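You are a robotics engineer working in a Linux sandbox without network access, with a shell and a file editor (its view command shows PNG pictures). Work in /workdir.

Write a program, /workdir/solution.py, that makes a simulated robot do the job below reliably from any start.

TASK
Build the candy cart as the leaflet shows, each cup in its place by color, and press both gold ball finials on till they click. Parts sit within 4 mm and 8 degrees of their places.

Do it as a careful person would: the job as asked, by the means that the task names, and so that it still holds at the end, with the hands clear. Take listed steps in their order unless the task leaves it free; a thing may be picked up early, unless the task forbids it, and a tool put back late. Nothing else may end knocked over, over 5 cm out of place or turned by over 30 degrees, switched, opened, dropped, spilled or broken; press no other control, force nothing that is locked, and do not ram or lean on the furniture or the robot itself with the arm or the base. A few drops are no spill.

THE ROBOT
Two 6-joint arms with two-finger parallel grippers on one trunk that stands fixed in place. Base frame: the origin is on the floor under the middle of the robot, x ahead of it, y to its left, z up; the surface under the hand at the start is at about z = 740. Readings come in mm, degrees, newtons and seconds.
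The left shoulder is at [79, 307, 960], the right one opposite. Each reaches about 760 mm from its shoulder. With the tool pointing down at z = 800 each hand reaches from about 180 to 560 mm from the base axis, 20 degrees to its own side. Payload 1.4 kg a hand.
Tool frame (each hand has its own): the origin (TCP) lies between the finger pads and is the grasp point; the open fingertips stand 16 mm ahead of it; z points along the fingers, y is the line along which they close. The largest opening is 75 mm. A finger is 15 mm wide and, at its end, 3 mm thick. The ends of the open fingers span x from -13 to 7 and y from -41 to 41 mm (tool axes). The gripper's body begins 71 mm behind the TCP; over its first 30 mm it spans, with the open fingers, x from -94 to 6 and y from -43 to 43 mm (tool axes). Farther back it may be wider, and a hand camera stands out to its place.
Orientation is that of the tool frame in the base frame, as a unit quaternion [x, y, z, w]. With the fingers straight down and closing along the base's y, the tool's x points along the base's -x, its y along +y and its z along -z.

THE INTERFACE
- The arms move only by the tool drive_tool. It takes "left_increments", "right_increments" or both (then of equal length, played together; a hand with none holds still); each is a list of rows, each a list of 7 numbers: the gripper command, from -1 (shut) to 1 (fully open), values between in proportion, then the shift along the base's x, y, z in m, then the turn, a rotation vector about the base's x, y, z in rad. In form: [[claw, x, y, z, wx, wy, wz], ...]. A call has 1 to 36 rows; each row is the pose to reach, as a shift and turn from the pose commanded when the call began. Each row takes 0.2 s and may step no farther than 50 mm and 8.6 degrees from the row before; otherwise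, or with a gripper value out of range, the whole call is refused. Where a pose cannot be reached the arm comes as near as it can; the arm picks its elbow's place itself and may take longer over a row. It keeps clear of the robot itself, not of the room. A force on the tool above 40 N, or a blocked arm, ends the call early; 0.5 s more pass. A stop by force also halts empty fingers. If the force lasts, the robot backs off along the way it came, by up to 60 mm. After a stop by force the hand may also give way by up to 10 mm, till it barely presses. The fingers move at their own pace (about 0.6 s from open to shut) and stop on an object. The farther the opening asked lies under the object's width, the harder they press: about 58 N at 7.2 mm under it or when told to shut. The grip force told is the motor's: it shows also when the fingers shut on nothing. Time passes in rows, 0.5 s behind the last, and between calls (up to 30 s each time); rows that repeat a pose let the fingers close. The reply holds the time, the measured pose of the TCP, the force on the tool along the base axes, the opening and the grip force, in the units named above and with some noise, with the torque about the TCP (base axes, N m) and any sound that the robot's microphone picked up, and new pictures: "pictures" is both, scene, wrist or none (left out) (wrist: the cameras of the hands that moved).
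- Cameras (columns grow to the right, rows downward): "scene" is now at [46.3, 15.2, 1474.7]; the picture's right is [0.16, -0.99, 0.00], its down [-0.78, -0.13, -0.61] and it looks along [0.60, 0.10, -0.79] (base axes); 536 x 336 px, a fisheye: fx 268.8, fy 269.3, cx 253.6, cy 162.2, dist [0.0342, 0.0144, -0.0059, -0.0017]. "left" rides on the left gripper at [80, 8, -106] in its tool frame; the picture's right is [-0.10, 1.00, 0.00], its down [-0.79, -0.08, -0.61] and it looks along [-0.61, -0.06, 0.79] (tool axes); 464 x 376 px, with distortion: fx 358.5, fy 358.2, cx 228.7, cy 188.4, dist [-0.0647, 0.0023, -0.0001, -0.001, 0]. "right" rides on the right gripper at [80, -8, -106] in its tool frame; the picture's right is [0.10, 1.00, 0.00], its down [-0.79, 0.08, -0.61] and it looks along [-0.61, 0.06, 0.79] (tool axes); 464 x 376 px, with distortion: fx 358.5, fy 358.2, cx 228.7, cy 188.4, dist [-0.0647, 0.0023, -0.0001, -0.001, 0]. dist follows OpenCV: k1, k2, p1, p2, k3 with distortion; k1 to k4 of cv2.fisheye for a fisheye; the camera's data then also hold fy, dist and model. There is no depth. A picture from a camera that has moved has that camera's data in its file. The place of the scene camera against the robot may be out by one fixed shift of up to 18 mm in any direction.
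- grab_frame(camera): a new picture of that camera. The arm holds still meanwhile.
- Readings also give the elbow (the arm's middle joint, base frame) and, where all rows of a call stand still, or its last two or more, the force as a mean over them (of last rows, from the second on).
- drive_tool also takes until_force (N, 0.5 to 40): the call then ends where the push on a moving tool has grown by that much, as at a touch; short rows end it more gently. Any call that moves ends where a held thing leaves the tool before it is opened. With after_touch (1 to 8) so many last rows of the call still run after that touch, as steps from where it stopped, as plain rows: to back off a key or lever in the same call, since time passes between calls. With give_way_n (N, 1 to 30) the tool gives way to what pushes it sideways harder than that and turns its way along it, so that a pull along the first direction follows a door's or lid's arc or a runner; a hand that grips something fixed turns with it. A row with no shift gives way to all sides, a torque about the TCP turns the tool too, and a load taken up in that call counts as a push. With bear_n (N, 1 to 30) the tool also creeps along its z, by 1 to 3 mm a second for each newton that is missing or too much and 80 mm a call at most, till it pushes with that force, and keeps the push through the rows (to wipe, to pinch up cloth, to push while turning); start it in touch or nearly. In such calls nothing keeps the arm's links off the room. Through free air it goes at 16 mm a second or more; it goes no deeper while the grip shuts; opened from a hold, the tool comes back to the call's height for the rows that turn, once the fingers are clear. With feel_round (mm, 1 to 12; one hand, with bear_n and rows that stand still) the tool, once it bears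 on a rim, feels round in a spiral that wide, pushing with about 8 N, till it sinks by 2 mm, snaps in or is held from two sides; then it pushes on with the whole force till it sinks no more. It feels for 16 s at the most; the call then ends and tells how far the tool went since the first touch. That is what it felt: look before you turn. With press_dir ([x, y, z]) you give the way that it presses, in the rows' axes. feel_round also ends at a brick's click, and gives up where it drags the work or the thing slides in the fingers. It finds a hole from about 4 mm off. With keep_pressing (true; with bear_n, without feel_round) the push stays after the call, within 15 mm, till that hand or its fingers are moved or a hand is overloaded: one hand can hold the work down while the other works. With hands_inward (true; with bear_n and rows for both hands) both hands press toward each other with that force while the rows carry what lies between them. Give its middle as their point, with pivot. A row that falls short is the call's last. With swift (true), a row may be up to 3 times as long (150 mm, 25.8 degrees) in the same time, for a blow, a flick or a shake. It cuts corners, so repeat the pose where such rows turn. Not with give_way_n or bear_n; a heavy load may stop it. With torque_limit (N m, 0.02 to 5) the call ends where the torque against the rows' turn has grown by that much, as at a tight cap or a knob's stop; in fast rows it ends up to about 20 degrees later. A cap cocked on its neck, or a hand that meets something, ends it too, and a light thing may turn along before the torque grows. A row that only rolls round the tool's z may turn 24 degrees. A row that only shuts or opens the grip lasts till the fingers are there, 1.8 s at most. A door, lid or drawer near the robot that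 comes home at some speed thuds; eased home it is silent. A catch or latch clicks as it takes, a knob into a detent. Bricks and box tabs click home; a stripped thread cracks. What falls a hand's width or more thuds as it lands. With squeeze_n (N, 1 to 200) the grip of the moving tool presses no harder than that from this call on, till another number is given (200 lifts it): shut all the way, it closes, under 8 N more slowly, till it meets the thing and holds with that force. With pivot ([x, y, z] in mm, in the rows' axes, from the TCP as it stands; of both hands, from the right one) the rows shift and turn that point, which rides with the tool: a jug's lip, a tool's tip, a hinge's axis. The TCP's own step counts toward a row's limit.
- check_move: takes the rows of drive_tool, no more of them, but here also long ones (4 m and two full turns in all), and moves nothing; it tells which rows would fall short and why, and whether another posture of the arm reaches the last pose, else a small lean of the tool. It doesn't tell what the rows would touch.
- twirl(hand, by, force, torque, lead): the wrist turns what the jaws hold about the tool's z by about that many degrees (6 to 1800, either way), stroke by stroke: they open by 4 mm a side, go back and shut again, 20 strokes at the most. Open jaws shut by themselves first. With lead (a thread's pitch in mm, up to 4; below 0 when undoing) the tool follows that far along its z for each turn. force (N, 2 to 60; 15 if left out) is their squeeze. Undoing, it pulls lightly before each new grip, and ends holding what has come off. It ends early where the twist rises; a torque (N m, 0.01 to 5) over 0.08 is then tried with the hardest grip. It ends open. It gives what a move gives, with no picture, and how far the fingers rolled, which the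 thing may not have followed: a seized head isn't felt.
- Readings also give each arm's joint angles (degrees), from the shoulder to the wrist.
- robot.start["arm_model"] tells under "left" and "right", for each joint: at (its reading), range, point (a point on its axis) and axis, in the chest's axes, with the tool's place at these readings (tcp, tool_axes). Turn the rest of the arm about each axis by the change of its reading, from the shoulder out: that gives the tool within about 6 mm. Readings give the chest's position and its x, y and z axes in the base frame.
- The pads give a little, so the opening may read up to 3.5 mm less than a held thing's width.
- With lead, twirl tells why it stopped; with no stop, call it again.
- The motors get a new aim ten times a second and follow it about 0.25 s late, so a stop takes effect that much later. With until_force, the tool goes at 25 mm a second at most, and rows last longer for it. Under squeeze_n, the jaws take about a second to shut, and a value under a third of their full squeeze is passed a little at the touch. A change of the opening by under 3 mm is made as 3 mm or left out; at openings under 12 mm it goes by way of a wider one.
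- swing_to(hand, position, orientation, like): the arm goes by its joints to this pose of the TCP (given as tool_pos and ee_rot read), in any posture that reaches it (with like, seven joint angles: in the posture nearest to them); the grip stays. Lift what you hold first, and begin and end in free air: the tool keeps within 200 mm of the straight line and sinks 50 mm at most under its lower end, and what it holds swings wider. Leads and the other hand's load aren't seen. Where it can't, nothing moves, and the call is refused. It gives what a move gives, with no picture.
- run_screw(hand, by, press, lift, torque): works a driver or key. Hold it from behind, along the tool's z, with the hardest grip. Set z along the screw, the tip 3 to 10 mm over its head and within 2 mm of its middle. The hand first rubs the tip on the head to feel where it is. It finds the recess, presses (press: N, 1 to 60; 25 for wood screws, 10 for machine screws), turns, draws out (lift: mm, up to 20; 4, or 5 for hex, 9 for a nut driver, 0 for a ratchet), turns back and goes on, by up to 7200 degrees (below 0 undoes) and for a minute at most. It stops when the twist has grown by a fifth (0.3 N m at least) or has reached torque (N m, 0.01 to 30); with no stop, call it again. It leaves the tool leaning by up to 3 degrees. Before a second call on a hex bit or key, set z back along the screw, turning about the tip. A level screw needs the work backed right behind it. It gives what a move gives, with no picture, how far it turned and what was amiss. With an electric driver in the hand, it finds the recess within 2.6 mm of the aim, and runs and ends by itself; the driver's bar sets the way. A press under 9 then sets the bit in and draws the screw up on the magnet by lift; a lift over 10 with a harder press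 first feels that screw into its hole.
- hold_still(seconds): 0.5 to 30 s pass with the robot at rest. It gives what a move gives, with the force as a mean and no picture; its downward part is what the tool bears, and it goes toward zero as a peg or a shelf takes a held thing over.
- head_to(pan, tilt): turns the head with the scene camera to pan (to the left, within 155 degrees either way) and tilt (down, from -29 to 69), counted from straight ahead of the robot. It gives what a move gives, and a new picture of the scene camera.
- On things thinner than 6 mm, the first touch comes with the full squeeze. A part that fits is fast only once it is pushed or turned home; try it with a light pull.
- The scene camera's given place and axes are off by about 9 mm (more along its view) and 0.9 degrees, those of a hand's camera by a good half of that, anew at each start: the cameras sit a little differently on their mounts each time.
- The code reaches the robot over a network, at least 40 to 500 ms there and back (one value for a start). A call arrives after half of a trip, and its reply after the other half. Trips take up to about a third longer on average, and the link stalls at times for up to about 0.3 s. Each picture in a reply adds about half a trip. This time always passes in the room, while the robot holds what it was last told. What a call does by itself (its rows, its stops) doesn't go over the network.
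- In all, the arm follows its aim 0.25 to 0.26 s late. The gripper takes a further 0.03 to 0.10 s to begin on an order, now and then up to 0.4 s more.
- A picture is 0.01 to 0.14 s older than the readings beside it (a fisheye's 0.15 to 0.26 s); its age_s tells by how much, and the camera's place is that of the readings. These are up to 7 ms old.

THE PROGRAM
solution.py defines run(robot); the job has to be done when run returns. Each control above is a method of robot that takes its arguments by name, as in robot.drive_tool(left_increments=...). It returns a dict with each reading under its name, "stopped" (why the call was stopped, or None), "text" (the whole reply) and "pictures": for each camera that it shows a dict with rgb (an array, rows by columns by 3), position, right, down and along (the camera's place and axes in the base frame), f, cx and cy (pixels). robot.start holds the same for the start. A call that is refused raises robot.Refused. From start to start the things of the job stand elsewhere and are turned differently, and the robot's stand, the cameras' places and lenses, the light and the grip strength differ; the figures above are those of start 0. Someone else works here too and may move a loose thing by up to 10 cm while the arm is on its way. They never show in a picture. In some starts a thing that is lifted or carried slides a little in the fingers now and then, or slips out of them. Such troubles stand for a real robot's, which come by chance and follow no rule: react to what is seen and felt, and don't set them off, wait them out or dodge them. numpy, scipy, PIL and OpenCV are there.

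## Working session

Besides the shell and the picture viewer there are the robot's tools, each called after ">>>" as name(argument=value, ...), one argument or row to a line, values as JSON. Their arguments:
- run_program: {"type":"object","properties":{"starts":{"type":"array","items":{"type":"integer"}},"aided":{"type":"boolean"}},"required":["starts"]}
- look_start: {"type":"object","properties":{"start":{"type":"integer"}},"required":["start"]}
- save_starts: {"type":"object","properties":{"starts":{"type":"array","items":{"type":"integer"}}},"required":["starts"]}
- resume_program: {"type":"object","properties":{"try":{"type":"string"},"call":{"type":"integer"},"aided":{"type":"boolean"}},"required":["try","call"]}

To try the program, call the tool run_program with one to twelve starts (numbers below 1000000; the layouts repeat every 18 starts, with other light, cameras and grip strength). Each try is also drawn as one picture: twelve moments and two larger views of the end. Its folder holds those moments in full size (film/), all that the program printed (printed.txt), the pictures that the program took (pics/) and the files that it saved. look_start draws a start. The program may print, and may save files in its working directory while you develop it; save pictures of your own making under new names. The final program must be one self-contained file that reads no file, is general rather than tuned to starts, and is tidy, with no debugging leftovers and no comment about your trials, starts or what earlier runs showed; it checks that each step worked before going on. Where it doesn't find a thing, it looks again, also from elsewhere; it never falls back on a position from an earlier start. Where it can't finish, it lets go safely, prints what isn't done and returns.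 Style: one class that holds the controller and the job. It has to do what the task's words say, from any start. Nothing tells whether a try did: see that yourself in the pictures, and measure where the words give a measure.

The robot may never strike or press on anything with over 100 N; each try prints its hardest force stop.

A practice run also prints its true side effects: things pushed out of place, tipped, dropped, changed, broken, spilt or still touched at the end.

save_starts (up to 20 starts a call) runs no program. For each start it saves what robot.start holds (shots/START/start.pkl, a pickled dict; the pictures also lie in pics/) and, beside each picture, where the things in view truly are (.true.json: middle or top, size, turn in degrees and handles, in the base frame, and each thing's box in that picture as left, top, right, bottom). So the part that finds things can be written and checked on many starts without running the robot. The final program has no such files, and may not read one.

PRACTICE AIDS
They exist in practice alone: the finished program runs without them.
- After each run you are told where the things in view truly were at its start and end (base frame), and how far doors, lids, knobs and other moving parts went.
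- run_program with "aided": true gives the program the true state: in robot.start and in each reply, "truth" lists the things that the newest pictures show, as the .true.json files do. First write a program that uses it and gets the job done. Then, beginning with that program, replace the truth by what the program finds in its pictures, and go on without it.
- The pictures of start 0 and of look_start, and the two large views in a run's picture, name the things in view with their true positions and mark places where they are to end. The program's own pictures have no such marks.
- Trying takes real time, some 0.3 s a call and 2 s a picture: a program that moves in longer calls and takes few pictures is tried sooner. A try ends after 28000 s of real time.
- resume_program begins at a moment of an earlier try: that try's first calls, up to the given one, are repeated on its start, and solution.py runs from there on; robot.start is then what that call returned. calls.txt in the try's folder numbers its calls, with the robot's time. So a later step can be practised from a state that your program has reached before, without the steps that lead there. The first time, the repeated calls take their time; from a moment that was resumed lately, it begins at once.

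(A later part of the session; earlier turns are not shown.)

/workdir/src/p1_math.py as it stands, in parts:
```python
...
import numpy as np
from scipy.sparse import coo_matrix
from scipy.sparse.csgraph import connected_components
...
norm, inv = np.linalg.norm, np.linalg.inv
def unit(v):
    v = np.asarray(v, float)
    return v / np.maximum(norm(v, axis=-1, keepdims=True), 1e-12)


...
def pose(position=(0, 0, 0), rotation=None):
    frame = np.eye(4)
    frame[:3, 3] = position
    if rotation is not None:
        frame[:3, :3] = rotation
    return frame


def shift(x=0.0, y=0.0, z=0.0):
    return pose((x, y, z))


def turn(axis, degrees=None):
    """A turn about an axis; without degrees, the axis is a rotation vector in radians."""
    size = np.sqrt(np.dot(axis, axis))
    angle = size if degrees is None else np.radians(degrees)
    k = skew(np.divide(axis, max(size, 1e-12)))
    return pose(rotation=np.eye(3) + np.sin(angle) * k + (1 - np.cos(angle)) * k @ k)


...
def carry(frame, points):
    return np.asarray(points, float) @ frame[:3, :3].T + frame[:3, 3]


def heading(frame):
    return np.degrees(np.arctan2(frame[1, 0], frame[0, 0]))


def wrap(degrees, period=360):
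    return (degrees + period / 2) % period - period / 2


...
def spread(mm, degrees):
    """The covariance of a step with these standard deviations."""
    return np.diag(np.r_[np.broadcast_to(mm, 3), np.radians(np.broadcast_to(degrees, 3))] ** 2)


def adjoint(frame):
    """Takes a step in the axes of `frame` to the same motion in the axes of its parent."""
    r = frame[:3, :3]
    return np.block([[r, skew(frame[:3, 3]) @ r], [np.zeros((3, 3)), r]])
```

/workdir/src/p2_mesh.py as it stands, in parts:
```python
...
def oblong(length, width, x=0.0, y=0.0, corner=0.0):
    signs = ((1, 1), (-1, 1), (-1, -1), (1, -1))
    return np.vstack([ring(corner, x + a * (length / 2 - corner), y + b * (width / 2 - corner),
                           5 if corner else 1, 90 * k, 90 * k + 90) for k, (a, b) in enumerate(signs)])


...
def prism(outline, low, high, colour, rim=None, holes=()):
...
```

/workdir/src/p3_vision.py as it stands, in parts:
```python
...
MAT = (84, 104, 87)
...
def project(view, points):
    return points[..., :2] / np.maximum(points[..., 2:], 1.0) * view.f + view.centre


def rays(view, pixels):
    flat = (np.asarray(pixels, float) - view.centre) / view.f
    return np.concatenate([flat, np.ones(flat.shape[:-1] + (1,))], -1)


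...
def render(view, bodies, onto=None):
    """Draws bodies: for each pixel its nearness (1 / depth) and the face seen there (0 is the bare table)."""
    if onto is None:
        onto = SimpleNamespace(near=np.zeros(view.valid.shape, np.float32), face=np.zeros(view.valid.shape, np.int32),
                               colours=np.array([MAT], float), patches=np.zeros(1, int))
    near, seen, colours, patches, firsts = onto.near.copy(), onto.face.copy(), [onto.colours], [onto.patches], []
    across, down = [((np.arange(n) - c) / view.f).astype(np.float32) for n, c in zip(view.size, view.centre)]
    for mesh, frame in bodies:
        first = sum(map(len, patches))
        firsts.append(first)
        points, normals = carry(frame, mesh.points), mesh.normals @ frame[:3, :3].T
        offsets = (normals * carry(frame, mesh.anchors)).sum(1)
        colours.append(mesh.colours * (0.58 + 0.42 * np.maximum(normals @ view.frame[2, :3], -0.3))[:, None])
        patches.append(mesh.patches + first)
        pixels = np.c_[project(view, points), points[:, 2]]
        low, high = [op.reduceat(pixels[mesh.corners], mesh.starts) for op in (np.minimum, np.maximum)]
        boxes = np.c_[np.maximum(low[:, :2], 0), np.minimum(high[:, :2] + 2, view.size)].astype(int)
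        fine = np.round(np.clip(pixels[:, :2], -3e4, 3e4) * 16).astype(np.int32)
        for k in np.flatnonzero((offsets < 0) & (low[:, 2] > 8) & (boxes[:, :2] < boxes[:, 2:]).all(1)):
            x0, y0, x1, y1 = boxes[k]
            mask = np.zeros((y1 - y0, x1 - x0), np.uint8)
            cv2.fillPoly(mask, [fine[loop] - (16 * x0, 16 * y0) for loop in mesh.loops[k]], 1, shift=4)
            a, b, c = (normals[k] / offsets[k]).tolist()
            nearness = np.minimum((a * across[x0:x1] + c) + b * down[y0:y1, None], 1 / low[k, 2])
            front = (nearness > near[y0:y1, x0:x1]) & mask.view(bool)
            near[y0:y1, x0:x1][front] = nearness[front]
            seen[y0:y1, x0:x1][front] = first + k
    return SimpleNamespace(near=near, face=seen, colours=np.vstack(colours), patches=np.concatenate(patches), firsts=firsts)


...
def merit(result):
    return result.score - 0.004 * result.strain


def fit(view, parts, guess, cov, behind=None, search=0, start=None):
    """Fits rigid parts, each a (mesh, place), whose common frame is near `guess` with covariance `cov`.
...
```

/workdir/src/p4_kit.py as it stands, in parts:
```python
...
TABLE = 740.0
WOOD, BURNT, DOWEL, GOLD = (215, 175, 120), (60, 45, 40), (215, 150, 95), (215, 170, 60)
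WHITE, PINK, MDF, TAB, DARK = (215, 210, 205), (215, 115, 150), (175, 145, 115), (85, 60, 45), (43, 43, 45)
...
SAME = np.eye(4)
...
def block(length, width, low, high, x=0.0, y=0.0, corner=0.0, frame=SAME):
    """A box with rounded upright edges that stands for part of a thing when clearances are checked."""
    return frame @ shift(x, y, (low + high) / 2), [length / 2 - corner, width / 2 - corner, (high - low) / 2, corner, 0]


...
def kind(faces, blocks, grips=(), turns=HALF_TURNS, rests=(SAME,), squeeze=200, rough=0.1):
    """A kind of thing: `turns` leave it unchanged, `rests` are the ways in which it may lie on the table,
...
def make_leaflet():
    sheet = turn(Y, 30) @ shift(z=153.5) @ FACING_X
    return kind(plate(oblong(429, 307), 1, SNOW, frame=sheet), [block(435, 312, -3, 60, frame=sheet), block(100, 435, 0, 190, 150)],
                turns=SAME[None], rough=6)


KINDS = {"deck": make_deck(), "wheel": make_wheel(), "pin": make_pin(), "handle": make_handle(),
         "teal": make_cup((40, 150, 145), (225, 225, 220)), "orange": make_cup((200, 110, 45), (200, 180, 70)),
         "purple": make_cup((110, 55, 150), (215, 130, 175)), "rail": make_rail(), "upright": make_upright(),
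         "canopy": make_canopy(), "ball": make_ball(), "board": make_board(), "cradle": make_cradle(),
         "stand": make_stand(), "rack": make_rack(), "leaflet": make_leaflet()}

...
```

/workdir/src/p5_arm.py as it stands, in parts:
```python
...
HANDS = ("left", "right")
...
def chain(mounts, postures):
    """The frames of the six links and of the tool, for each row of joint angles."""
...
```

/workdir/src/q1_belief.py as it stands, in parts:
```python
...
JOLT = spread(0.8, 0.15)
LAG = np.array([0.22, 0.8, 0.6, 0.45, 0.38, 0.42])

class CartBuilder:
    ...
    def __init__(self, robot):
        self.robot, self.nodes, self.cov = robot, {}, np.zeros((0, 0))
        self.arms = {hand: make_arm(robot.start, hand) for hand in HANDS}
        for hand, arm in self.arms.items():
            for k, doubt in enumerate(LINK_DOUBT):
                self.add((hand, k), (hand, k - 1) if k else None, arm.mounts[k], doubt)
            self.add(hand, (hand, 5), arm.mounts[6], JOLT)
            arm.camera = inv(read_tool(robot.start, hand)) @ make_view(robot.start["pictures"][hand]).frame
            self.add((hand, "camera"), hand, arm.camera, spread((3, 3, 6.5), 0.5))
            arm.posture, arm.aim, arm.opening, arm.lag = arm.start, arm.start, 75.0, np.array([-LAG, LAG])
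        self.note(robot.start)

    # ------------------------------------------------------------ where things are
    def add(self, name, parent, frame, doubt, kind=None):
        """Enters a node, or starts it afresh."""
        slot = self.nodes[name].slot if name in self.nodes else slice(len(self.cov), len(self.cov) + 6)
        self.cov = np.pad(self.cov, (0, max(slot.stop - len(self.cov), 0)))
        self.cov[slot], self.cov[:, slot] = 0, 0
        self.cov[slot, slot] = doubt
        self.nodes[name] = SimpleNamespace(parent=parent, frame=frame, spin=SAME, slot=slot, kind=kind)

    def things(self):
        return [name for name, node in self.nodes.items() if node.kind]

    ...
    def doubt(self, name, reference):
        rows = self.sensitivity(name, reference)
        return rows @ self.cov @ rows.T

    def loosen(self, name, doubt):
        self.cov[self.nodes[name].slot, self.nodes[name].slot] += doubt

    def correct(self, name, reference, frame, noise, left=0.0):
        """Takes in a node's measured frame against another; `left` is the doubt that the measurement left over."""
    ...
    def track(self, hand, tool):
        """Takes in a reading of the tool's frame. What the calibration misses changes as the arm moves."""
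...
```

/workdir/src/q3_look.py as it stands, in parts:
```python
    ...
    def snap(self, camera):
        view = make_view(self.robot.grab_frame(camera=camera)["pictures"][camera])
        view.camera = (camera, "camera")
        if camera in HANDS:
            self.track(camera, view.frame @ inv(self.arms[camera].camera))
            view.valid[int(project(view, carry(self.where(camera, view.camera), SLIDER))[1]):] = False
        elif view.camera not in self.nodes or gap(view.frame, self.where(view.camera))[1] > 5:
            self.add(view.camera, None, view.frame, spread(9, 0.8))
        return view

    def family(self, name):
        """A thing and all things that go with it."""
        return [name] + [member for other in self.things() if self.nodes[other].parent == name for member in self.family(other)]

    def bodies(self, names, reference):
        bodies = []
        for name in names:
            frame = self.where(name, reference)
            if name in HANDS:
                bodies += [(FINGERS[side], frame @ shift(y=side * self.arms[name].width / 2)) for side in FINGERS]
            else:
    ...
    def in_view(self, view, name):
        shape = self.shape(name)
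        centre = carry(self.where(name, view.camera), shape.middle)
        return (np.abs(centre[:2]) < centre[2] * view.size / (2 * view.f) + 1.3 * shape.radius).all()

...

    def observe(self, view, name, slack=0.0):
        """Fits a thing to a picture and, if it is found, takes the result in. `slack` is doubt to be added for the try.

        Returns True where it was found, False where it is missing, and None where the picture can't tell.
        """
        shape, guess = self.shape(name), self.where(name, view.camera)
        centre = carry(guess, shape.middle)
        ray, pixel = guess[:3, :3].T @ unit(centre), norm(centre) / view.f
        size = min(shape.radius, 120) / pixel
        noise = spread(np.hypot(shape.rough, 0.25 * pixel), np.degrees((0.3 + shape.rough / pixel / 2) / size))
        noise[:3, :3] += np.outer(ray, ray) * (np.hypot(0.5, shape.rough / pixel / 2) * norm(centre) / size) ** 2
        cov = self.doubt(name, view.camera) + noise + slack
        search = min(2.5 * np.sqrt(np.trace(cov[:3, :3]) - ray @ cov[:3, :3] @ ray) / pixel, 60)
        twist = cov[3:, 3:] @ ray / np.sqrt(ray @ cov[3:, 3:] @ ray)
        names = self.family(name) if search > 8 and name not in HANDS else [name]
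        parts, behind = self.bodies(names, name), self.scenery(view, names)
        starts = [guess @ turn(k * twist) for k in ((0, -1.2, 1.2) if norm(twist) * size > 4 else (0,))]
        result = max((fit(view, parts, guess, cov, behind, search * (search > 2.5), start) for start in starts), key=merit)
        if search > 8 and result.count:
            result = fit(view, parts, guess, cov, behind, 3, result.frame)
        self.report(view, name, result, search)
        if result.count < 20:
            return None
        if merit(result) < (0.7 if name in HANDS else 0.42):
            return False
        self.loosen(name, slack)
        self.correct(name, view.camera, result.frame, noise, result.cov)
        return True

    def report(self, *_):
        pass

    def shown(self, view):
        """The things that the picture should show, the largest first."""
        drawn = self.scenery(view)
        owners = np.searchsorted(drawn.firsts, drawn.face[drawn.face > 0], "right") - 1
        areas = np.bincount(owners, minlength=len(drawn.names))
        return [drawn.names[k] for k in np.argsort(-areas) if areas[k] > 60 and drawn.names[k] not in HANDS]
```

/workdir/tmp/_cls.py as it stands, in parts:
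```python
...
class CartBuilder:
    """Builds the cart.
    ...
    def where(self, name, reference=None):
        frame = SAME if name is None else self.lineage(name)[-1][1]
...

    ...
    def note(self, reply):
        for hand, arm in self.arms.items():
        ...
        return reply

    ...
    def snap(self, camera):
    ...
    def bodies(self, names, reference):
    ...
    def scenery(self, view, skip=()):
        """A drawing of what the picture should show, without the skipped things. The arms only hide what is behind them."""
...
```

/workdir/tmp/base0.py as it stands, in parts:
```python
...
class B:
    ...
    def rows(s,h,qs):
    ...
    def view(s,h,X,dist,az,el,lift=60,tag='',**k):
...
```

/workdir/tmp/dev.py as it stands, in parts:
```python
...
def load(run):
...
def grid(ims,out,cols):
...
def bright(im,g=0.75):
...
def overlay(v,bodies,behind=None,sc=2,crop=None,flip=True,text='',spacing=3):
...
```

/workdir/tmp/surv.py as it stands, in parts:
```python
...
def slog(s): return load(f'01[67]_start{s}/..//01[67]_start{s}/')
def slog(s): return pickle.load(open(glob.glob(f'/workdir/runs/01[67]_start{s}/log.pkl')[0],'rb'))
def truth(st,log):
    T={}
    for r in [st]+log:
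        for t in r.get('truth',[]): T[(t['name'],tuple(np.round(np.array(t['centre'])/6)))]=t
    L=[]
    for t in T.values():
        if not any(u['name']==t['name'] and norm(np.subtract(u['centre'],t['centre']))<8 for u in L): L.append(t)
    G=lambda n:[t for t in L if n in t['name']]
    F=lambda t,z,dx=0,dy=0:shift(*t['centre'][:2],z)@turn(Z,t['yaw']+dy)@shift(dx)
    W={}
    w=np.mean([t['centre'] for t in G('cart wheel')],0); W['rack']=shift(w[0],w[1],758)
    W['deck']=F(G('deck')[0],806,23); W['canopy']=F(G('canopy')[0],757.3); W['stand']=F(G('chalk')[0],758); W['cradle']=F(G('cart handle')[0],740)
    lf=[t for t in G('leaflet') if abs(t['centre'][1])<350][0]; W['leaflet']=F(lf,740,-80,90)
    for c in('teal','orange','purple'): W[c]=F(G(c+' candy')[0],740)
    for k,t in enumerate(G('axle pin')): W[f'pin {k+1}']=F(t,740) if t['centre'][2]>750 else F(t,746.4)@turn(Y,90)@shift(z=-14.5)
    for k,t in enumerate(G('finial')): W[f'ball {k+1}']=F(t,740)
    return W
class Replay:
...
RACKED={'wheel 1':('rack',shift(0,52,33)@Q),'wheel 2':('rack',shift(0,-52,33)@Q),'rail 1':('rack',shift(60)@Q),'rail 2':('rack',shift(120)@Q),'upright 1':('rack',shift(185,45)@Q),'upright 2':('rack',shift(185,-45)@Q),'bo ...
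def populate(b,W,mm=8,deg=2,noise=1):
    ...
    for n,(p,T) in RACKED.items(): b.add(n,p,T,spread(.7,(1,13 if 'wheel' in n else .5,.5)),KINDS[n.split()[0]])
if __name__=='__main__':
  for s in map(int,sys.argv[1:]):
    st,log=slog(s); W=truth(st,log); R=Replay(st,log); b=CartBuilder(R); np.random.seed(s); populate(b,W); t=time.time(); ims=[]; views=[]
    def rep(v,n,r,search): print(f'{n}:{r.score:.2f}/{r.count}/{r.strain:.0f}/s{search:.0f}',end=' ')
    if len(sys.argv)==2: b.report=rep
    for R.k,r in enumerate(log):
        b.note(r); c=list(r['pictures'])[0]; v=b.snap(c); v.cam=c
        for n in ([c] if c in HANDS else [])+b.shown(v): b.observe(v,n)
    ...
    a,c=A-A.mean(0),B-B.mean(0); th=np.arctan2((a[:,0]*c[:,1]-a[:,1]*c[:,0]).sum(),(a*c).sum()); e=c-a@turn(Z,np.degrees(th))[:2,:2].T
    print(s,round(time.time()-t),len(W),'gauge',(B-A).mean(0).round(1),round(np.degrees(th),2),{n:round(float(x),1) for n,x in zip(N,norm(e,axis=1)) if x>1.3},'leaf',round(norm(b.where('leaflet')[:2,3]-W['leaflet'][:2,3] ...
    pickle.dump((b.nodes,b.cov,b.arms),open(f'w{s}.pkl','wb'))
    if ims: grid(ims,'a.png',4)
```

```bash
cd /workdir/tmp && python3 - <<'E'
s=open('surv.py').read()
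s=s.replace("""    lf=[t for t in G('leaflet') if abs(t['centre'][1])<350][0]; W['leaflet']=F(lf,740,-80,90)
""","")
s=s.replace(""",'leaf',round(norm(b.where('leaflet')[:2,3]-W['leaflet'][:2,3]))""","")
s=s.replace("""        if len(sys.argv)==2:
            print()""","""        d=b.scenery(v); col=np.zeros(d.face.shape,int); 
        base=np.vstack([[MAT]]+[m.colours for m,_ in b.bodies(list(dict.fromkeys(d.names)),v.camera)]); owners=np.array(['mat']+d.names)[np.searchsorted(d.firsts,np.arange(len(base)),'right')]
        pat=d.patches[d.face].astype(np.float32); inner=(cv2.erode(pat,np.ones((3,3)))==cv2.dilate(pat,np.ones((3,3))))&v.valid&(d.near<1/170)
        g=v.image; green=(d.face==0)&inner&(g[...,1]>1.04*g[...,0])&(g[...,1]>1.04*g[...,2]); mat=np.median(g[green],0)
        CL.setdefault(('mat',c=='scene',(0,0,0)),[]).append(np.r_[mat,1])
        for f in np.unique(d.patches[d.face[inner]]):
            m=inner&(pat==f)
            if f and m.sum()>6: CL.setdefault((owners[f].split()[0],c=='scene',tuple(base[f].astype(int).tolist())),[]).append(np.r_[np.median(g[m],0)/mat*MAT,d.colours[d.face[m]].mean()/base[f].mean()])
        if len(sys.argv)==2:
            print()""")
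s=s.replace("if __name__=='__main__':\n","if __name__=='__main__':\n  CL={}\n")
s+="  pickle.dump(CL,open(f'cl{sys.argv[1]}.pkl','wb'))\n"
open('surv.py','w').write(s)
E
export OMP_NUM_THREADS=1 OPENBLAS_NUM_THREADS=1; (python3 surv.py 0 1 2 3 4 5 6 7 8 > o1.txt 2>&1 &) ; sleep 1; python3 surv.py 9 10 11 12 13 14 15 16 17 > o2.txt 2>&1; sleep 5; cat o1.txt o2.txt
cat > t.py <<'E'
from dev import *
A=pickle.load(open('cl0.pkl','rb')); B=pickle.load(open('cl9.pkl','rb'))
for k in sorted(A):
    c=np.array(A[k]+B.get(k,[])); top=c[:,3]>0.9; g=c[:,:3]/c[:,:3].mean(1,keepdims=True)
    if len(c)>8 and (not k[1] or k[0] in('mat','teal','orange','purple','deck')): print(k,len(c),'top',np.median(c[top,:3],0).round() if top.any() else '','side',np.median(c[~top,:3],0).round() if (~top).any() else '','chroma sd',g.std(0).round(2),'lum sd',np.log(c[:,:3].mean(1)/c[:,3]).std().round(2))
E
python3 t.py
```

```text
0 6 12 gauge [-0.5  1.8] -0.09 {'orange': 1.5, 'ball 2': 1.5} yaw [0.0, -0.3, 0.0, 0.1]
1 6 12 gauge [-1.4 -3.8] -1.05 {'pin 1': 1.6} yaw [0.0, -0.0, -0.1, -0.1]
2 6 12 gauge [-1.4  0.4] -0.16 {'ball 2': 1.4} yaw [-0.5, 0.5, 0.0, -0.0]
3 6 12 gauge [-5.7 -0.3] 0.14 {'rack': 1.3, 'ball 1': 2.1} yaw [0.3, -0.1, -0.0, -0.2]
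4 6 12 gauge [ 4.1 -2.5] -0.7 {'ball 2': 1.4} yaw [-0.5, -0.4, -0.1, -0.2]
5 6 12 gauge [-0.6  2.3] 0.34 {'ball 2': 4.7} yaw [-0.2, 0.3, -0.1, -0.2]
6 6 12 gauge [2.  1.3] 0.26 {'rack': 1.3, 'orange': 1.6, 'ball 2': 1.5} yaw [-0.3, -0.3, -0.1, -0.0]
7 6 12 gauge [ 0.5 -0.6] 0.37 {} yaw [-0.1, -0.3, 0.1, 0.0]
8 6 12 gauge [1.9 3. ] 0.77 {} yaw [-0.0, 0.2, 0.0, -0.1]
9 6 12 gauge [-0.1 -0.9] 0.14 {'pin 2': 2.0, 'ball 2': 1.5} yaw [0.4, -0.1, 0.1, -0.2]
10 6 12 gauge [ 1.4 -3. ] -0.68 {} yaw [-0.5, -0.1, -0.0, 0.2]
11 6 12 gauge [-2.1 -1.4] -0.42 {'pin 1': 1.3, 'pin 2': 1.3} yaw [-0.3, -0.2, -0.0, -0.0]
12 6 12 gauge [ 1.3 -1. ] 0.45 {} yaw [0.3, -0.2, 0.0, -0.1]
13 6 12 gauge [-0.4  2.2] 0.52 {} yaw [-0.2, 0.5, -0.2, -0.4]
14 6 12 gauge [-0.2 -0.4] 0.62 {'pin 2': 3.1, 'ball 2': 1.4} yaw [-0.2, -0.2, -0.1, 0.2]
15 5 12 gauge [-2.  -1.3] -0.3 {'ball 2': 1.5} yaw [-0.5, 0.5, 0.0, 0.1]
16 6 12 gauge [-2.9 -0.4] -0.09 {'ball 2': 2.3} yaw [0.1, 0.3, 0.1, -0.1]
17 6 12 gauge [-1.9  0.9] 0.38 {'rack': 1.3, 'ball 2': 1.3} yaw [-0.3, -0.2, 0.0, 0.0]
('ball', False, (215, 170, 60)) 81 top [164. 131.  52.] side [156. 126.  50.] chroma sd [0.1  0.02 0.1 ] lum sd 0.15
('board', False, (43, 43, 45)) 48 top  side [32. 32. 29.] chroma sd [0.04 0.01 0.03] lum sd 0.18
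('board', False, (85, 60, 45)) 116 top [58. 50. 42.] side [50. 40. 33.] chroma sd [0.06 0.02 0.05] lum sd 0.17
('canopy', False, (60, 45, 40)) 380 top [194. 125. 150.] side [52. 35. 32.] chroma sd [0.14 0.12 0.05] lum sd 0.31
('canopy', False, (225, 135, 175)) 350 top [216. 157. 176.] side [109.  74.  85.] chroma sd [0.14 0.12 0.02] lum sd 0.14
('canopy', False, (230, 230, 225)) 448 top [219. 213. 206.] side [131. 116. 117.] chroma sd [0.13 0.12 0.02] lum sd 0.16
('cradle', False, (175, 145, 115)) 511 top [172. 152. 110.] side [68. 57. 34.] chroma sd [0.07 0.02 0.08] lum sd 0.32
('deck', False, (60, 45, 40)) 1421 top [92. 77. 55.] side [35. 28. 18.] chroma sd [0.14 0.04 0.13] lum sd 0.43
('deck', False, (215, 175, 120)) 93 top [204. 177. 126.] side  chroma sd [0.01 0.01 0.01] lum sd 0.16
('deck', True, (60, 45, 40)) 109 top [183. 156. 113.] side [62. 54. 40.] chroma sd [0.05 0.02 0.04] lum sd 0.31
('deck', True, (215, 175, 120)) 18 top [206. 177. 130.] side  chroma sd [0.01 0.   0.01] lum sd 0.03
('handle', False, (215, 170, 60)) 429 top [165. 128.  61.] side [139. 112.  43.] chroma sd [0.03 0.05 0.07] lum sd 0.17
('mat', False, (0, 0, 0)) 198 top [ 83. 101.  85.] side  chroma sd [0.04 0.01 0.03] lum sd 0.15
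('mat', True, (0, 0, 0)) 18 top [ 82. 101.  85.] side  chroma sd [0.02 0.01 0.03] lum sd 0.15
('orange', False, (200, 110, 45)) 119 top [146. 121.  48.] side [77. 46. 18.] chroma sd [0.15 0.09 0.11] lum sd 0.21
('orange', True, (200, 110, 45)) 36 top [182. 154.  62.] side [57. 36. 12.] chroma sd [0.13 0.06 0.07] lum sd 0.25
('pin', False, (215, 170, 60)) 307 top [187. 153.  67.] side [96. 84. 37.] chroma sd [0.13 0.03 0.13] lum sd 0.28
('purple', False, (110, 55, 150)) 224 top [162. 113. 130.] side [42. 30. 54.] chroma sd [0.1  0.07 0.14] lum sd 0.24
('purple', True, (110, 55, 150)) 35 top [167. 116. 135.] side [32. 29. 33.] chroma sd [0.13 0.1  0.1 ] lum sd 0.44
('rack', False, (60, 45, 40)) 55 top  side [27. 24. 20.] chroma sd [0.05 0.02 0.04] lum sd 0.17
('rack', False, (175, 145, 115)) 81 top [135. 118.  92.] side  chroma sd [0.01 0.01 0.01] lum sd 0.17
('rail', False, (60, 45, 40)) 531 top [48. 40. 33.] side [61. 51. 41.] chroma sd [0.03 0.01 0.03] lum sd 0.25
('rail', False, (215, 210, 205)) 87 top  side [96. 91. 81.] chroma sd [0.01 0.01 0.01] lum sd 0.21
('stand', False, (60, 45, 40)) 134 top  side [27. 24. 19.] chroma sd [0.13 0.04 0.11] lum sd 0.32
('stand', False, (175, 145, 115)) 107 top [151. 134. 105.] side  chroma sd [0.01 0.01 0.01] lum sd 0.13
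('teal', False, (40, 150, 145)) 217 top [158. 158. 148.] side [21. 50. 47.] chroma sd [0.23 0.13 0.1 ] lum sd 0.24
('teal', True, (40, 150, 145)) 35 top [166. 166. 159.] side [32. 49. 40.] chroma sd [0.15 0.11 0.04] lum sd 0.38
('upright', False, (60, 45, 40)) 104 top [59. 48. 38.] side [49. 39. 29.] chroma sd [0.11 0.02 0.11] lum sd 0.5
('upright', False, (215, 210, 205)) 47 top  side [120. 116. 104.] chroma sd [0.01 0.01 0.01] lum sd 0.2
('wheel', False, (60, 45, 40)) 544 top [49. 39. 35.] side [33. 24. 21.] chroma sd [0.11 0.06 0.07] lum sd 0.39
('wheel', False, (215, 115, 150)) 64 top  side [97. 59. 66.] chroma sd [0.03 0.03 0.02] lum sd 0.15
```

```bash
cd /workdir/tmp && python3 - <<'E'
p='/workdir/src/p4_kit.py'; s=open(p).read()
a=s.index('WOOD, BURNT'); b=s.index('SAME = ')
s=s[:a]+'''WOOD, BURNT, DOWEL, GOLD = (205, 177, 126), (64, 53, 42), (210, 150, 95), (200, 163, 65)
WHITE, PINK, MDF, TAB, DARK = (225, 218, 200), (205, 125, 140), (148, 130, 102), (100, 80, 62), (60, 60, 58)
ROSE, SNOW = (222, 140, 168), (222, 217, 210)
'''+s[b:]
s=s.replace('(40, 150, 145), (225, 225, 220)','(50, 125, 117), (165, 165, 157)').replace('(200, 110, 45), (200, 180, 70)','(190, 113, 44), (165, 140, 55)').replace('(110, 55, 150), (215, 130, 175)','(105, 72, 135), (165, 115, 133)')
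open(p,'w').write(s)
p='/workdir/src/p3_vision.py'; s=open(p).read()
s=s.replace('(0.58 + 0.42 * np.maximum(normals @ view.frame[2, :3], -0.3))','(0.48 + 0.52 * np.maximum(normals @ view.frame[2, :3], -0.2))')
open(p,'w').write(s)
E
cat > t.py <<'E'
from surv import *
ims=[]
for s in (0,):
    st,log=slog(s); R=Replay(st,log); b=CartBuilder(R); b.nodes,b.cov,b.arms=pickle.load(open(f'w{s}.pkl','rb'))
    for R.k in (0,1,4,5,6,10,11):
        r=log[R.k]; b.note(r); c=list(r['pictures'])[0]; v=b.snap(c); v.cam=c
        im=np.ascontiguousarray(bright(v.image,.6)[...,::-1]); cv2.putText(im,str(R.k),(5,20),0,.7,(0,255,255),2)
        ims.append(im if c!='scene' else im[100:,190:-190])
grid(ims,'a.png',4)
E
python3 t.py
```

```text
(no output)
```

View /workdir/tmp/a.png

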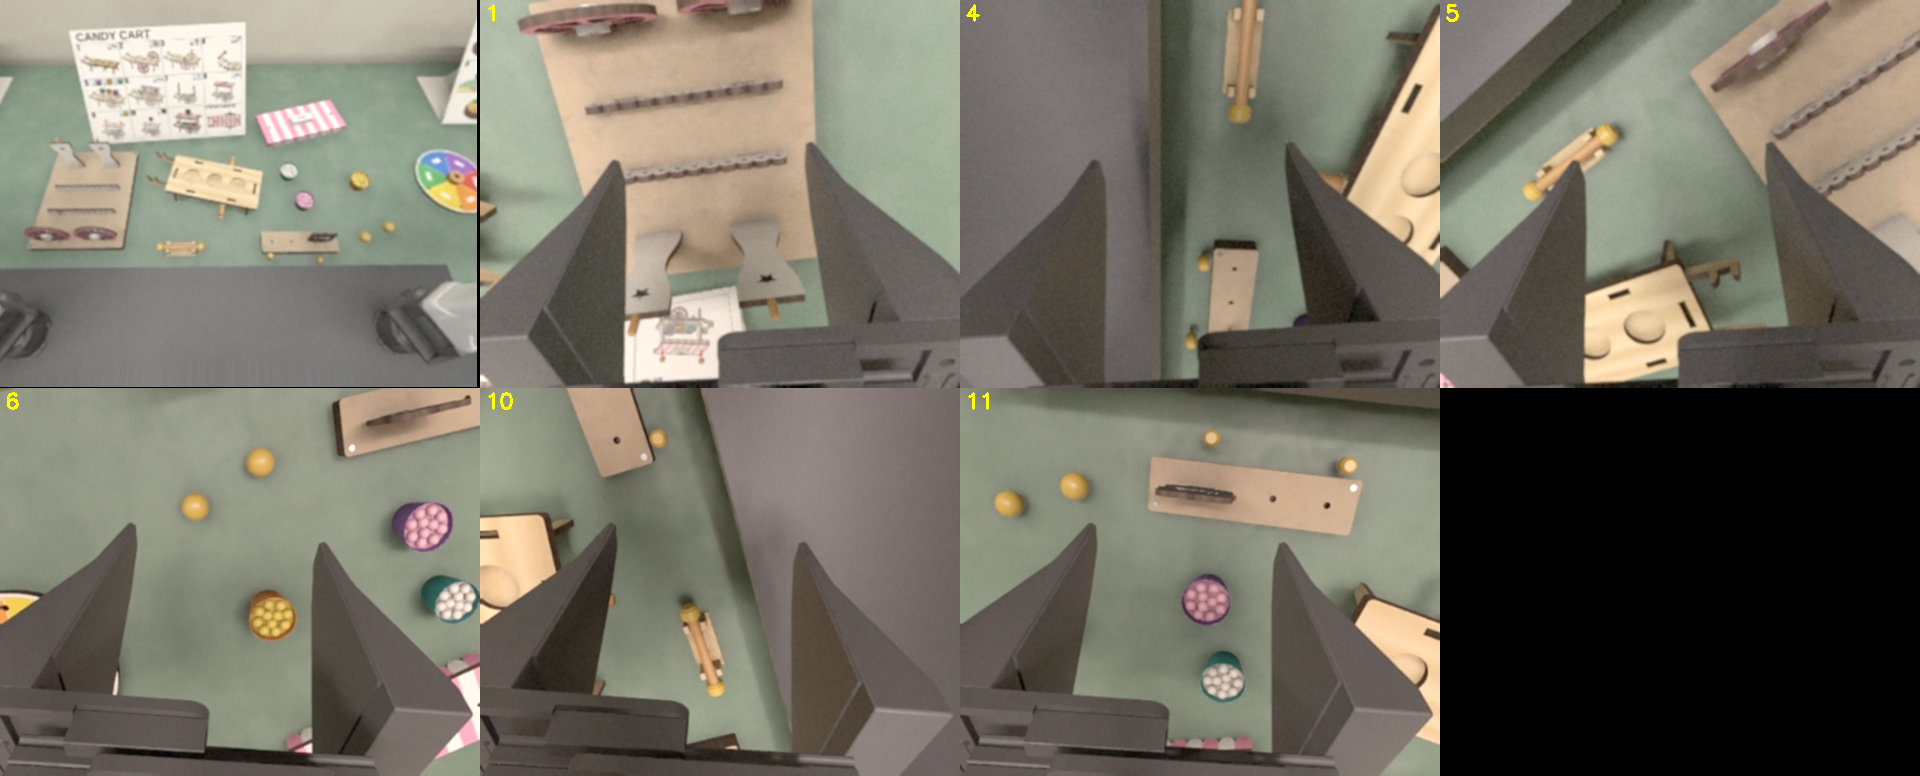

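```bash
cd /workdir/tmp && cat > t.py <<'E'
from surv import *
s=0
st,log=slog(s); R=Replay(st,log); b=CartBuilder(R); b.nodes,b.cov,b.arms=pickle.load(open(f'w{s}.pkl','rb'))
for R.k,pts in ((0,[(200+190,266+100),(445+190,264+100)]),(4,[(189,100),(200,100),(189,300),(201,300)]),(5,[(10,150),(10,183),(170,10),(225,5)]),(10,[(222,2),(305,320)]),(11,[(300,2),(470,12)])):
    r=log[R.k]; b.note(r); c=list(r['pictures'])[0]; v=b.snap(c); T=b.where(v.camera)
    for p in pts:
        d=T[:3,:3]@rays(v,p); print(R.k,p,T[:3,3].round(),[(z,(T[:3,3]+d*(z-T[2,3])/d[2])[:2].round().tolist()) for z in (740,780,820,860,900)])
print(st['arm_model']['left']['point'][:2])
E
python3 t.py
```

```text
0 (390, 366) [  36.   -3. 1465.] [(740, [187.0, 29.0]), (780, [179.0, 28.0]), (820, [171.0, 26.0]), (860, [162.0, 24.0]), (900, [154.0, 22.0])]
0 (635, 364) [  36.   -3. 1465.] [(740, [185.0, -513.0]), (780, [177.0, -485.0]), (820, [169.0, -457.0]), (860, [161.0, -429.0]), (900, [152.0, -400.0])]
4 (189, 100) [ 190.   91. 1059.] [(740, [147.0, 31.0]), (780, [152.0, 39.0]), (820, [157.0, 46.0]), (860, [163.0, 54.0]), (900, [168.0, 61.0])]
4 (200, 100) [ 190.   91. 1059.] [(740, [156.0, 32.0]), (780, [161.0, 39.0]), (820, [165.0, 46.0]), (860, [169.0, 54.0]), (900, [173.0, 61.0])]
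4 (189, 300) [ 190.   91. 1059.] [(740, [143.0, -193.0]), (780, [149.0, -157.0]), (820, [155.0, -122.0]), (860, [161.0, -86.0]), (900, [166.0, -51.0])]
4 (201, 300) [ 190.   91. 1059.] [(740, [157.0, -192.0]), (780, [161.0, -157.0]), (820, [165.0, -121.0]), (860, [169.0, -86.0]), (900, [173.0, -50.0])]
5 (10, 150) [ 232.  216. 1062.] [(740, [148.0, -25.0]), (780, [158.0, 5.0]), (820, [169.0, 34.0]), (860, [179.0, 64.0]), (900, [190.0, 94.0])]
5 (10, 183) [ 232.  216. 1062.] [(740, [171.0, -51.0]), (780, [178.0, -18.0]), (820, [186.0, 15.0]), (860, [194.0, 48.0]), (900, [201.0, 82.0])]
5 (170, 10) [ 232.  216. 1062.] [(740, [148.0, 178.0]), (780, [158.0, 182.0]), (820, [169.0, 187.0]), (860, [179.0, 192.0]), (900, [190.0, 196.0])]
5 (225, 5) [ 232.  216. 1062.] [(740, [172.0, 216.0]), (780, [179.0, 216.0]), (820, [187.0, 216.0]), (860, [194.0, 216.0]), (900, [202.0, 216.0])]
10 (222, 2) [ 169. -114. 1063.] [(740, [159.0, -147.0]), (780, [160.0, -143.0]), (820, [161.0, -139.0]), (860, [163.0, -135.0]), (900, [164.0, -130.0])]
10 (305, 320) [ 169. -114. 1063.] [(740, [159.0, 187.0]), (780, [160.0, 150.0]), (820, [161.0, 113.0]), (860, [163.0, 75.0]), (900, [164.0, 38.0])]
11 (300, 2) [ 208. -208. 1066.] [(740, [153.0, -198.0]), (780, [160.0, -199.0]), (820, [167.0, -200.0]), (860, [174.0, -202.0]), (900, [180.0, -203.0])]
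11 (470, 12) [ 208. -208. 1066.] [(740, [149.0, -67.0]), (780, [156.0, -84.0]), (820, [163.0, -102.0]), (860, [171.0, -119.0]), (900, [178.0, -136.0])]
[[60.0, 300.0, -40.9], [78.7, 307.0, 0.0]]
```

```bash
cd /workdir/tmp && python3 - <<'E'
p='/workdir/src/p3_vision.py'; s=open(p).read()
s=s.rstrip('\n')+'''


# ---------------------------------------------------------------- searching the table by colour

WORKPLACE = np.array([(165, -580), (860, 580)])


def likeness(view, colour):
    """How much each pixel looks like a colour (0 to 1). The picture is first balanced on the green mat."""
    if not hasattr(view, "tones"):
        logs = np.log(view.image + 10)
        excess = np.where(view.valid, logs[..., 1] - np.maximum(logs[..., 0], logs[..., 2]), -1)
        green = excess >= min(0.06, np.percentile(excess, 97))
        view.tones, view.likeness = logs - (np.median(logs[green], 0) - np.log(np.add(MAT, 10))).astype(np.float32), {}
    if colour not in view.likeness:
        miss = view.tones - np.log(np.float32(colour) + 10)
        light = miss.mean(2)
        view.likeness[colour] = np.exp(-((miss ** 2).sum(2) - 3 * light ** 2) / 0.035 - light ** 2 / 0.35)
    return view.likeness[colour]


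def probes(bodies, radius):
    """Points that tell bodies from above, as (x, y, z, colour, inside): some on them, and some around them."""
    cell, far = max(radius / 50, 0.7), 2e4
    view = SimpleNamespace(f=far / cell, centre=np.array([110, 110]), size=np.array([221, 221]),
                           valid=np.ones((221, 221), bool), frame=shift(z=far) @ turn(X, 180))
    drawn = render(view, [(mesh, inv(view.frame) @ frame) for mesh, frame in bodies])
    away, (rows, columns) = distance_transform_edt(drawn.face == 0, return_indices=True)
    found = []
    for inside, mask, count in ((True, away == 0, 60), (False, np.abs(away * cell - 6 - radius / 20) < cell, 30)):
        v, u = np.nonzero(mask)
        for k in np.random.default_rng(0).permutation(len(v))[:count]:
            nearest = rows[v[k], u[k]], columns[v[k], u[k]]
            colour = tuple(np.round(drawn.colours[drawn.face[nearest]] / 12) * 12)
            found.append((cell * (u[k] - 110), cell * (110 - v[k]), 6 * round((far - 1 / drawn.near[nearest]) / 6), colour, inside))
    return found


def sweep(sights, bodies, radius, period, area):
    """The likeliest places of bodies on the table, as (score, frame). A sight is (view, camera frame, open pixels)."""
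    cell = np.clip(radius / 14, 2.5, 8)
    border = int(2.2 * radius / cell) + 4
    inner = (np.ptp(area, axis=0) / cell).astype(int)
    corner, maps, points = area[0] - border * cell, {}, probes(bodies, radius)
    for key in {point[2:] for point in points}:
        z, colour, inside = key
        total = np.zeros((*(inner[::-1] + 2 * border), 2), np.float32)
        for view, camera, clear in sights:
            plane = (inv(camera) @ [[cell, 0, corner[0]], [0, cell, corner[1]], [0, 0, z], [0, 0, 1]])[:3]
            plane = np.vstack([view.f * plane[:2] + np.outer(view.centre, plane[2]), plane[2]])
            evidence = (likeness(view, colour) - likeness(view, MAT)) * clear * (1 if inside else -1)
            total += cv2.warpPerspective(np.dstack([evidence, clear]), plane, total.shape[1::-1], flags=cv2.WARP_INVERSE_MAP | cv2.INTER_LINEAR)
        maps[key] = total[..., 0] / np.maximum(total[..., 1], 1 + 0.1 * len(sights))
    yaws, scores = np.arange(0, period, np.clip(500 / radius, 4, 20)), []
    for yaw in yaws:
        parts = np.zeros((2, *inner[::-1]), np.float32)
        for point in points:
            u, v = np.round(turn(Z, yaw)[:2, :2] @ point[:2] / cell).astype(int) + border
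            parts[int(point[4])] += maps[point[2:]][v:v + inner[1], u:u + inner[0]]
        scores.append(parts[1] / 90 + np.minimum(parts[0] / 90, parts[1] / 120))
    scores, places = np.array(scores), []
    for _ in range(4):
        k, v, u = np.unravel_index(scores.argmax(), scores.shape)
        places.append((scores[k, v, u], shift(*area[0] + cell * np.array([u, v])) @ turn(Z, yaws[k])))
        near = int(max(radius / 4, 14) / cell)
        scores[np.abs(wrap(yaws - yaws[k], period)) < 50, max(v - near, 0):v + near + 1, max(u - near, 0):u + near + 1] = -1
    return places


'''
open(p,'w').write(s)
p='/workdir/src/p1_math.py'; s=open(p).read()
s=s.replace("from scipy.sparse import coo","from scipy.ndimage import distance_transform_edt\nfrom scipy.sparse import coo"); open(p,'w').write(s)

p='/workdir/src/q3_look.py'; s=open(p).read()
a=s.index("    def observe("); b=s.index("    def report(")
s=s[:a]+'''    def match(self, view, name, slack=0.0):
        """Fits a thing to a picture. `slack` is doubt to be added for the try."""
        shape, guess = self.shape(name), self.where(name, view.camera)
        centre = carry(guess, shape.middle)
        ray, pixel = guess[:3, :3].T @ unit(centre), norm(centre) / view.f
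        size = min(shape.radius, 120) / pixel
        noise = spread(np.hypot(shape.rough, 0.25 * pixel), np.degrees((0.3 + shape.rough / pixel / 2) / size))
        noise[:3, :3] += np.outer(ray, ray) * (np.hypot(0.5, shape.rough / pixel / 2) * norm(centre) / size) ** 2
        cov = self.doubt(name, view.camera) + noise + slack
        search = min(2.5 * np.sqrt(np.trace(cov[:3, :3]) - ray @ cov[:3, :3] @ ray) / pixel, 60)
        twist = cov[3:, 3:] @ ray / np.sqrt(ray @ cov[3:, 3:] @ ray)
        names = self.family(name) if search > 8 and name not in HANDS else [name]
        parts, behind = self.bodies(names, name), self.scenery(view, names)
        starts = [guess @ turn(k * twist) for k in ((0, -1.2, 1.2) if norm(twist) * size > 4 else (0,))]
        result = max((fit(view, parts, guess, cov, behind, search * (search > 2.5), start) for start in starts), key=merit)
        if search > 8 and result.count:
            result = fit(view, parts, guess, cov, behind, 3, result.frame)
        result.noise = noise
        self.report(view, name, result, search)
        return result

    def observe(self, view, name, slack=0.0):
        """Takes in where a picture shows a thing. True: it was found; False: it is missing; None: the picture can't tell."""
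        result = self.match(view, name, slack)
        if result.count < 20:
            return None
        if merit(result) < (0.7 if name in HANDS else 0.42):
            return False
        self.loosen(name, slack)
        self.correct(name, view.camera, result.frame, result.noise, result.cov)
        return True

'''+s[b:]
s=s.replace("""            self.add(view.camera, None, view.frame, spread(9, 0.8))
        return view
""","""            self.add(view.camera, None, view.frame, spread(9, 0.8))
        view.postures = {hand: arm.posture for hand, arm in self.arms.items()}
        return view

    def recall(self, views):
        \"\"\"Goes through earlier pictures, with the arms as they stood for each.\"\"\"
        now = {hand: arm.posture for hand, arm in self.arms.items()}
        for view in [*views, None]:
            for hand, posture in (view.postures if view else now).items():
                self.track(hand, chain(self.arms[hand].mounts, posture)[0, 6])
            if view:
                yield view
""")
s=s.rstrip('\n')+'''

    def take_in(self, view):
        """Takes in all that a picture shows, and returns what it lacks."""
        return [name for name in self.shown(view) if self.observe(view, name) is False]

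    def find(self, name, views, area=WORKPLACE):
        """Searches pictures for a thing that lies loose on the table."""
        node, names = self.nodes[name], self.family(name)
        shape, sights, places = node.kind, [], []
        for view in self.recall(views):
            hidden = cv2.dilate(self.scenery(view, names).near, np.ones((5, 5))) > 0
            sights.append((view, self.where(view.camera), np.float32(view.valid & ~hidden)))
        for rest in shape.rests:
            upright = [turned for turned in rest @ shape.turns @ inv(rest) if turned[2, 2] > 0.999]
            bodies = [(mesh, rest @ frame) for mesh, frame in self.bodies(names, name)]
            period = 360 / len(upright) if len(upright) < 3 else 1
            places += [(score, frame @ rest) for score, frame in sweep(sights, bodies, shape.radius, period, area)]
        places.sort(key=lambda place: -place[0])
        tried = []
        for score, frame in places[:4]:
            if score > max(0.15, 0.6 * places[0][0]):
                self.lay(name, frame)
                fits = [self.match(view, name) for view in self.recall(views) if self.in_view(view, name)]
                weight = sum(result.count for result in fits)
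                tried.append((sum(merit(result) * result.count for result in fits) / (weight + 3), score, frame))
        self.found(name, tried)
        edges, score, frame = max(tried, key=lambda place: place[0] + place[1] / 2, default=(0, 0, AWAY))
        self.lay(name, frame if edges > 0.38 else AWAY)
        for view in self.recall(views):
            if self.in_view(view, name):
                self.observe(view, name)
        return edges > 0.38

    def found(self, *_):
        pass

    def lay(self, name, frame, mm=4, degrees=4):
        """Takes a thing to lie on the table, at about this frame."""
        level = adjoint(pose(rotation=frame[:3, :3].T))
        self.add(name, None, frame, level @ spread((mm, mm, 0.2), (0.1, 0.1, degrees)) @ level.T, KINDS[name.split()[0]])

'''
open(p,'w').write(s)
p='/workdir/src/q1_belief.py'; s=open(p).read()
s=s.replace("LAG = np","AWAY = shift(z=5000)\nLAG = np"); open(p,'w').write(s)
E
cat > det.py <<'E'
from surv import *
for s in map(int,sys.argv[1:]):
    st,log=slog(s); W=truth(st,log); R=Replay(st,log); b=CartBuilder(R); t=time.time(); views=[]; out=[]
    for R.k,r in enumerate(log):
        b.note(r); c=list(r['pictures'])[0]; v=b.snap(c); v.cam=c; views.append(v)
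        if c in HANDS: b.observe(v,c)
    big='leaflet rack deck canopy stand cradle teal orange purple'.split(); small=['ball 1','ball 2','pin 1','pin 2']
    for n in big+small: b.lay(n,AWAY)
    for n,(p,T) in RACKED.items(): b.add(n,p,T,spread(.7,(1,13 if 'wheel' in n else .5,.5)),KINDS[n.split()[0]])
    def fnd(n,tried):
        e=lambda T:min([norm(T[:2,3]-W[m][:2,3])+(50*(abs(wrap(heading(T)-heading(W[m])))>30) if n in('deck','stand','rack') else 0) for m in W if m.split()[0]==n.split()[0]],default=0)
        out.append(n[:3]+':'+','.join(f'{a:.2f}/{c:.2f}'+('' if e(T)<35 else '!') for a,c,T in tried))
    b.found=fnd
    for n in big: b.find(n,views[:1])
    t1=time.time()
    for v in b.recall(views[1:]): b.take_in(v)
    t2=time.time()
    for n in small: b.find(n,views[1:])
    err={n:round(min(norm(b.where(m)[:3,3]-W[n][:3,3]) for m in b.things() if m.split()[0]==n.split()[0])) for n in W}
    print(s,np.round([t1-t,t2-t1,time.time()-t2]),' '.join(out),{n:e for n,e in err.items() if e>8},b.where('leaflet')[:2,3].round(),round(heading(b.where('leaflet'))),flush=True)
    pickle.dump((b.nodes,b.cov,b.arms),open(f'w{s}.pkl','wb'))
E
python3 det.py 0 14
```

```text
0 [5. 4. 4.] lea:0.86/0.38,0.23/0.37,0.38/0.36,0.09/0.35 rac:0.51/0.58,0.25/0.53!,0.06/0.43!,0.16/0.43! dec:0.58/0.66,0.46/0.58!,0.40/0.48!,0.18/0.48! can:0.67/0.62,0.49/0.47,0.48/0.46! sta:0.63/0.52!,0.63/0.52,0.42/0.43!,0.53/0.39 cra:0.38/0.56,0.28/0.39,0.26/0.35 tea:0.79/0.37,0.04/0.31!,0.07/0.31!,0.07/0.31! ora:0.77/0.60 pur:0.77/0.62 bal:0.89/0.64,0.85/0.63 bal:0.85/0.63 pin:0.43/0.28,0.61/0.18 pin: {'stand': 83, 'pin 1': 107} [535. 109.] 4
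14 [5. 4. 5.] lea:0.88/0.37,0.15/0.36,0.10/0.35,0.12/0.35 rac:0.56/0.54,0.18/0.50!,0.09/0.42!,0.13/0.41! dec:0.61/0.67,0.48/0.56!,0.22/0.47!,0.44/0.46 can:0.72/0.62,0.60/0.44!,0.63/0.42 sta:0.70/0.51!,0.74/0.49,0.51/0.42!,0.51/0.39! cra:0.44/0.54,0.27/0.35!,0.27/0.33 tea:0.13/0.28!,0.13/0.27!,0.20/0.26!,0.16/0.25! ora:0.71/0.58 pur:0.75/0.52 bal:0.82/0.59,0.84/0.48 bal:0.84/0.49 pin:0.33/0.42,0.27/0.41,0.43/0.33,0.53/0.29 pin:0.26/0.43,0.43/0.33! {'rack': 16, 'deck': 16, 'canopy': 16, 'stand': 14, 'cradle': 15, 'teal': 4293, 'orange': 15, 'purple': 16, 'pin 1': 15, 'pin 2': 33, 'ball 1': 16, 'ball 2': 15} [636. -66.] -1
```

```bash
cd /workdir/tmp && python3 - <<'E'
p='/workdir/src/p4_kit.py'; s=open(p).read()
s=s.replace('''KINDS = {"deck"''','''def make_beam():
    """The beam on which the arms are mounted."""
    faces = [face for y in range(-385, 386, 110) for face in prism(oblong(110, 109.9, 108, y), 795, 861, DARK)]
    return kind(faces, [block(300, 880, 790, 862, 14)])


KINDS = {"deck"''').replace('''"leaflet": make_leaflet()}''','''"leaflet": make_leaflet(), "beam": make_beam()}''')
open(p,'w').write(s)
p='/workdir/src/q1_belief.py'; s=open(p).read()
s=s.replace("        self.note(robot.start)\n","        self.add(\"beam\", None, SAME, spread(0, 0), KINDS[\"beam\"])\n        self.note(robot.start)\n"); open(p,'w').write(s)
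p='/workdir/src/q3_look.py'; s=open(p).read()
s=s.replace("drawn.names[k] not in HANDS]","drawn.names[k] not in (*HANDS, \"beam\")]")
a=s.index("        tried = []"); b=s.index("    def found(")
s=s[:a]+'''        tried = []
        for score, frame in places[:4]:
            if score > max(0.15, 0.6 * places[0][0]):
                self.lay(name, frame)
                fits = [(self.match(view, name), view) for view in self.recall(views) if self.in_view(view, name)]
                edges = sum(merit(result) * result.count for result, _ in fits) / (sum(result.count for result, _ in fits) + 3)
                tried.append((edges, score, frame, fits))
        self.found(name, tried)
        edges, _, frame, fits = max(tried, key=lambda place: place[0] + place[1] / 2, default=[0] * 4)
        if edges < 0.38:
            self.lay(name, AWAY)
            return False
        self.lay(name, frame, 30, 20)
        fits.sort(key=lambda pair: -pair[0].count * (merit(pair[0]) - 0.3))
        for view in self.recall(view for _, view in fits):
            if view is fits[0][1]:
                self.correct(name, view.camera, fits[0][0].frame, fits[0][0].noise, fits[0][0].cov)
            else:
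                self.observe(view, name)
        return True

'''+s[b:]
s=s.replace("shape, sights, places = node.kind, [], []","shape, sights, places = node.kind, [], []")
open(p,'w').write(s)
s=open('det.py').read()
s=s.replace("big='leaflet rack deck canopy stand cradle teal orange purple'.split(); small=['ball 1'","big='leaflet rack deck canopy'.split(); small='stand cradle teal orange purple'.split()+['ball 1'").replace("for a,c,T in tried","for a,c,T,_ in tried").replace("b.find(n,views[1:])","b.find(n,views)")
open('det.py','w').write(s)
E
python3 det.py 0 14
```

```text
0 [ 3.  2. 13.] lea:0.86/0.38,0.23/0.37,0.38/0.36,0.09/0.35 rac:0.52/0.59,0.25/0.54!,0.19/0.43!,0.07/0.43! dec:0.60/0.66,0.45/0.58!,0.41/0.48!,0.50/0.40! can:0.66/0.63,0.62/0.45!,0.62/0.45 sta:0.82/0.62,0.63/0.58!,0.44/0.48,0.37/0.48! cra:0.58/0.60 tea:0.70/0.30 ora:0.62/0.55 pur:0.74/0.60 bal:0.84/0.48,0.87/0.47 bal:0.84/0.48 pin:0.42/0.23,0.19/0.20!,0.10/0.20!,0.15/0.19! pin:0.20/0.20!,0.12/0.20!,0.12/0.19!,0.21/0.19! {'pin 1': 117, 'pin 2': 30} [523. 124.] 4
14 [ 3.  2. 12.] lea:0.88/0.37,0.15/0.36,0.10/0.35,0.12/0.35 rac:0.54/0.54!,0.20/0.50!,0.12/0.42!,0.09/0.40! dec:0.60/0.65,0.49/0.58!,0.43/0.51!,0.59/0.48 can:0.72/0.61,0.67/0.42,0.69/0.41! sta:0.64/0.57!,0.81/0.52,0.47/0.46!,0.47/0.42 cra:0.58/0.56 tea:0.66/0.28 ora:0.56/0.48 pur:0.72/0.57 bal:0.80/0.49,0.81/0.42 bal:0.81/0.41 pin:0.35/0.30,0.52/0.25,0.45/0.20 pin:0.48/0.21 {'pin 2': 20} [641. -72.] -1
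```

```bash
cd /workdir/tmp && cat > t.py <<'E'
from surv import *
ims=[]
for s in (0,14,5):
    st,log=slog(s); W=truth(st,log); R=Replay(st,log); b=CartBuilder(R); np.random.seed(0); populate(b,W,noise=0,mm=1,deg=.5); views=[]
    for R.k,r in enumerate(log):
        b.note(r); c=list(r['pictures'])[0]; v=b.snap(c); v.cam=c; views.append(v)
        if c in HANDS: b.observe(v,c)
        b.take_in(v)
    print([(t['centre'],t['size']) for t in st['truth'] if 'pin' in t['name'].split()])
    for n in ('pin 1','pin 2'):
      row=[]
      for v in b.recall(views):
        if b.in_view(v,n):
            r=b.match(v,n)
            if r.count>5:
                c=project(v,carry(r.frame,KINDS['pin'].middle)).astype(int); im=overlay(v,[(KINDS['pin'].mesh,r.frame)],b.scenery(v,[n]),sc=4,flip=False)
                im=np.pad(im,((120,120),(120,120),(0,0)))[c[1]*4+20:c[1]*4+220,c[0]*4+20:c[0]*4+220].copy(); cv2.putText(im,f'{s} {r.score:.2f} {r.count}',(3,14),0,.5,(0,255,255),1); row.append(im)
      ims+=(row+[np.zeros((200,200,3),np.uint8)]*7)[:7]
grid(ims,'a.png',7)
E
python3 t.py
```

```text
[]
[([261.0, -67.0, 754.0], [13.0, 13.0, 29.0]), ([324.0, -198.0, 746.0], [13.0, 13.0, 29.0])]
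[([443.0, -410.0, 754.0], [13.0, 13.0, 29.0]), ([439.0, -108.0, 754.0], [13.0, 13.0, 29.0])]
```

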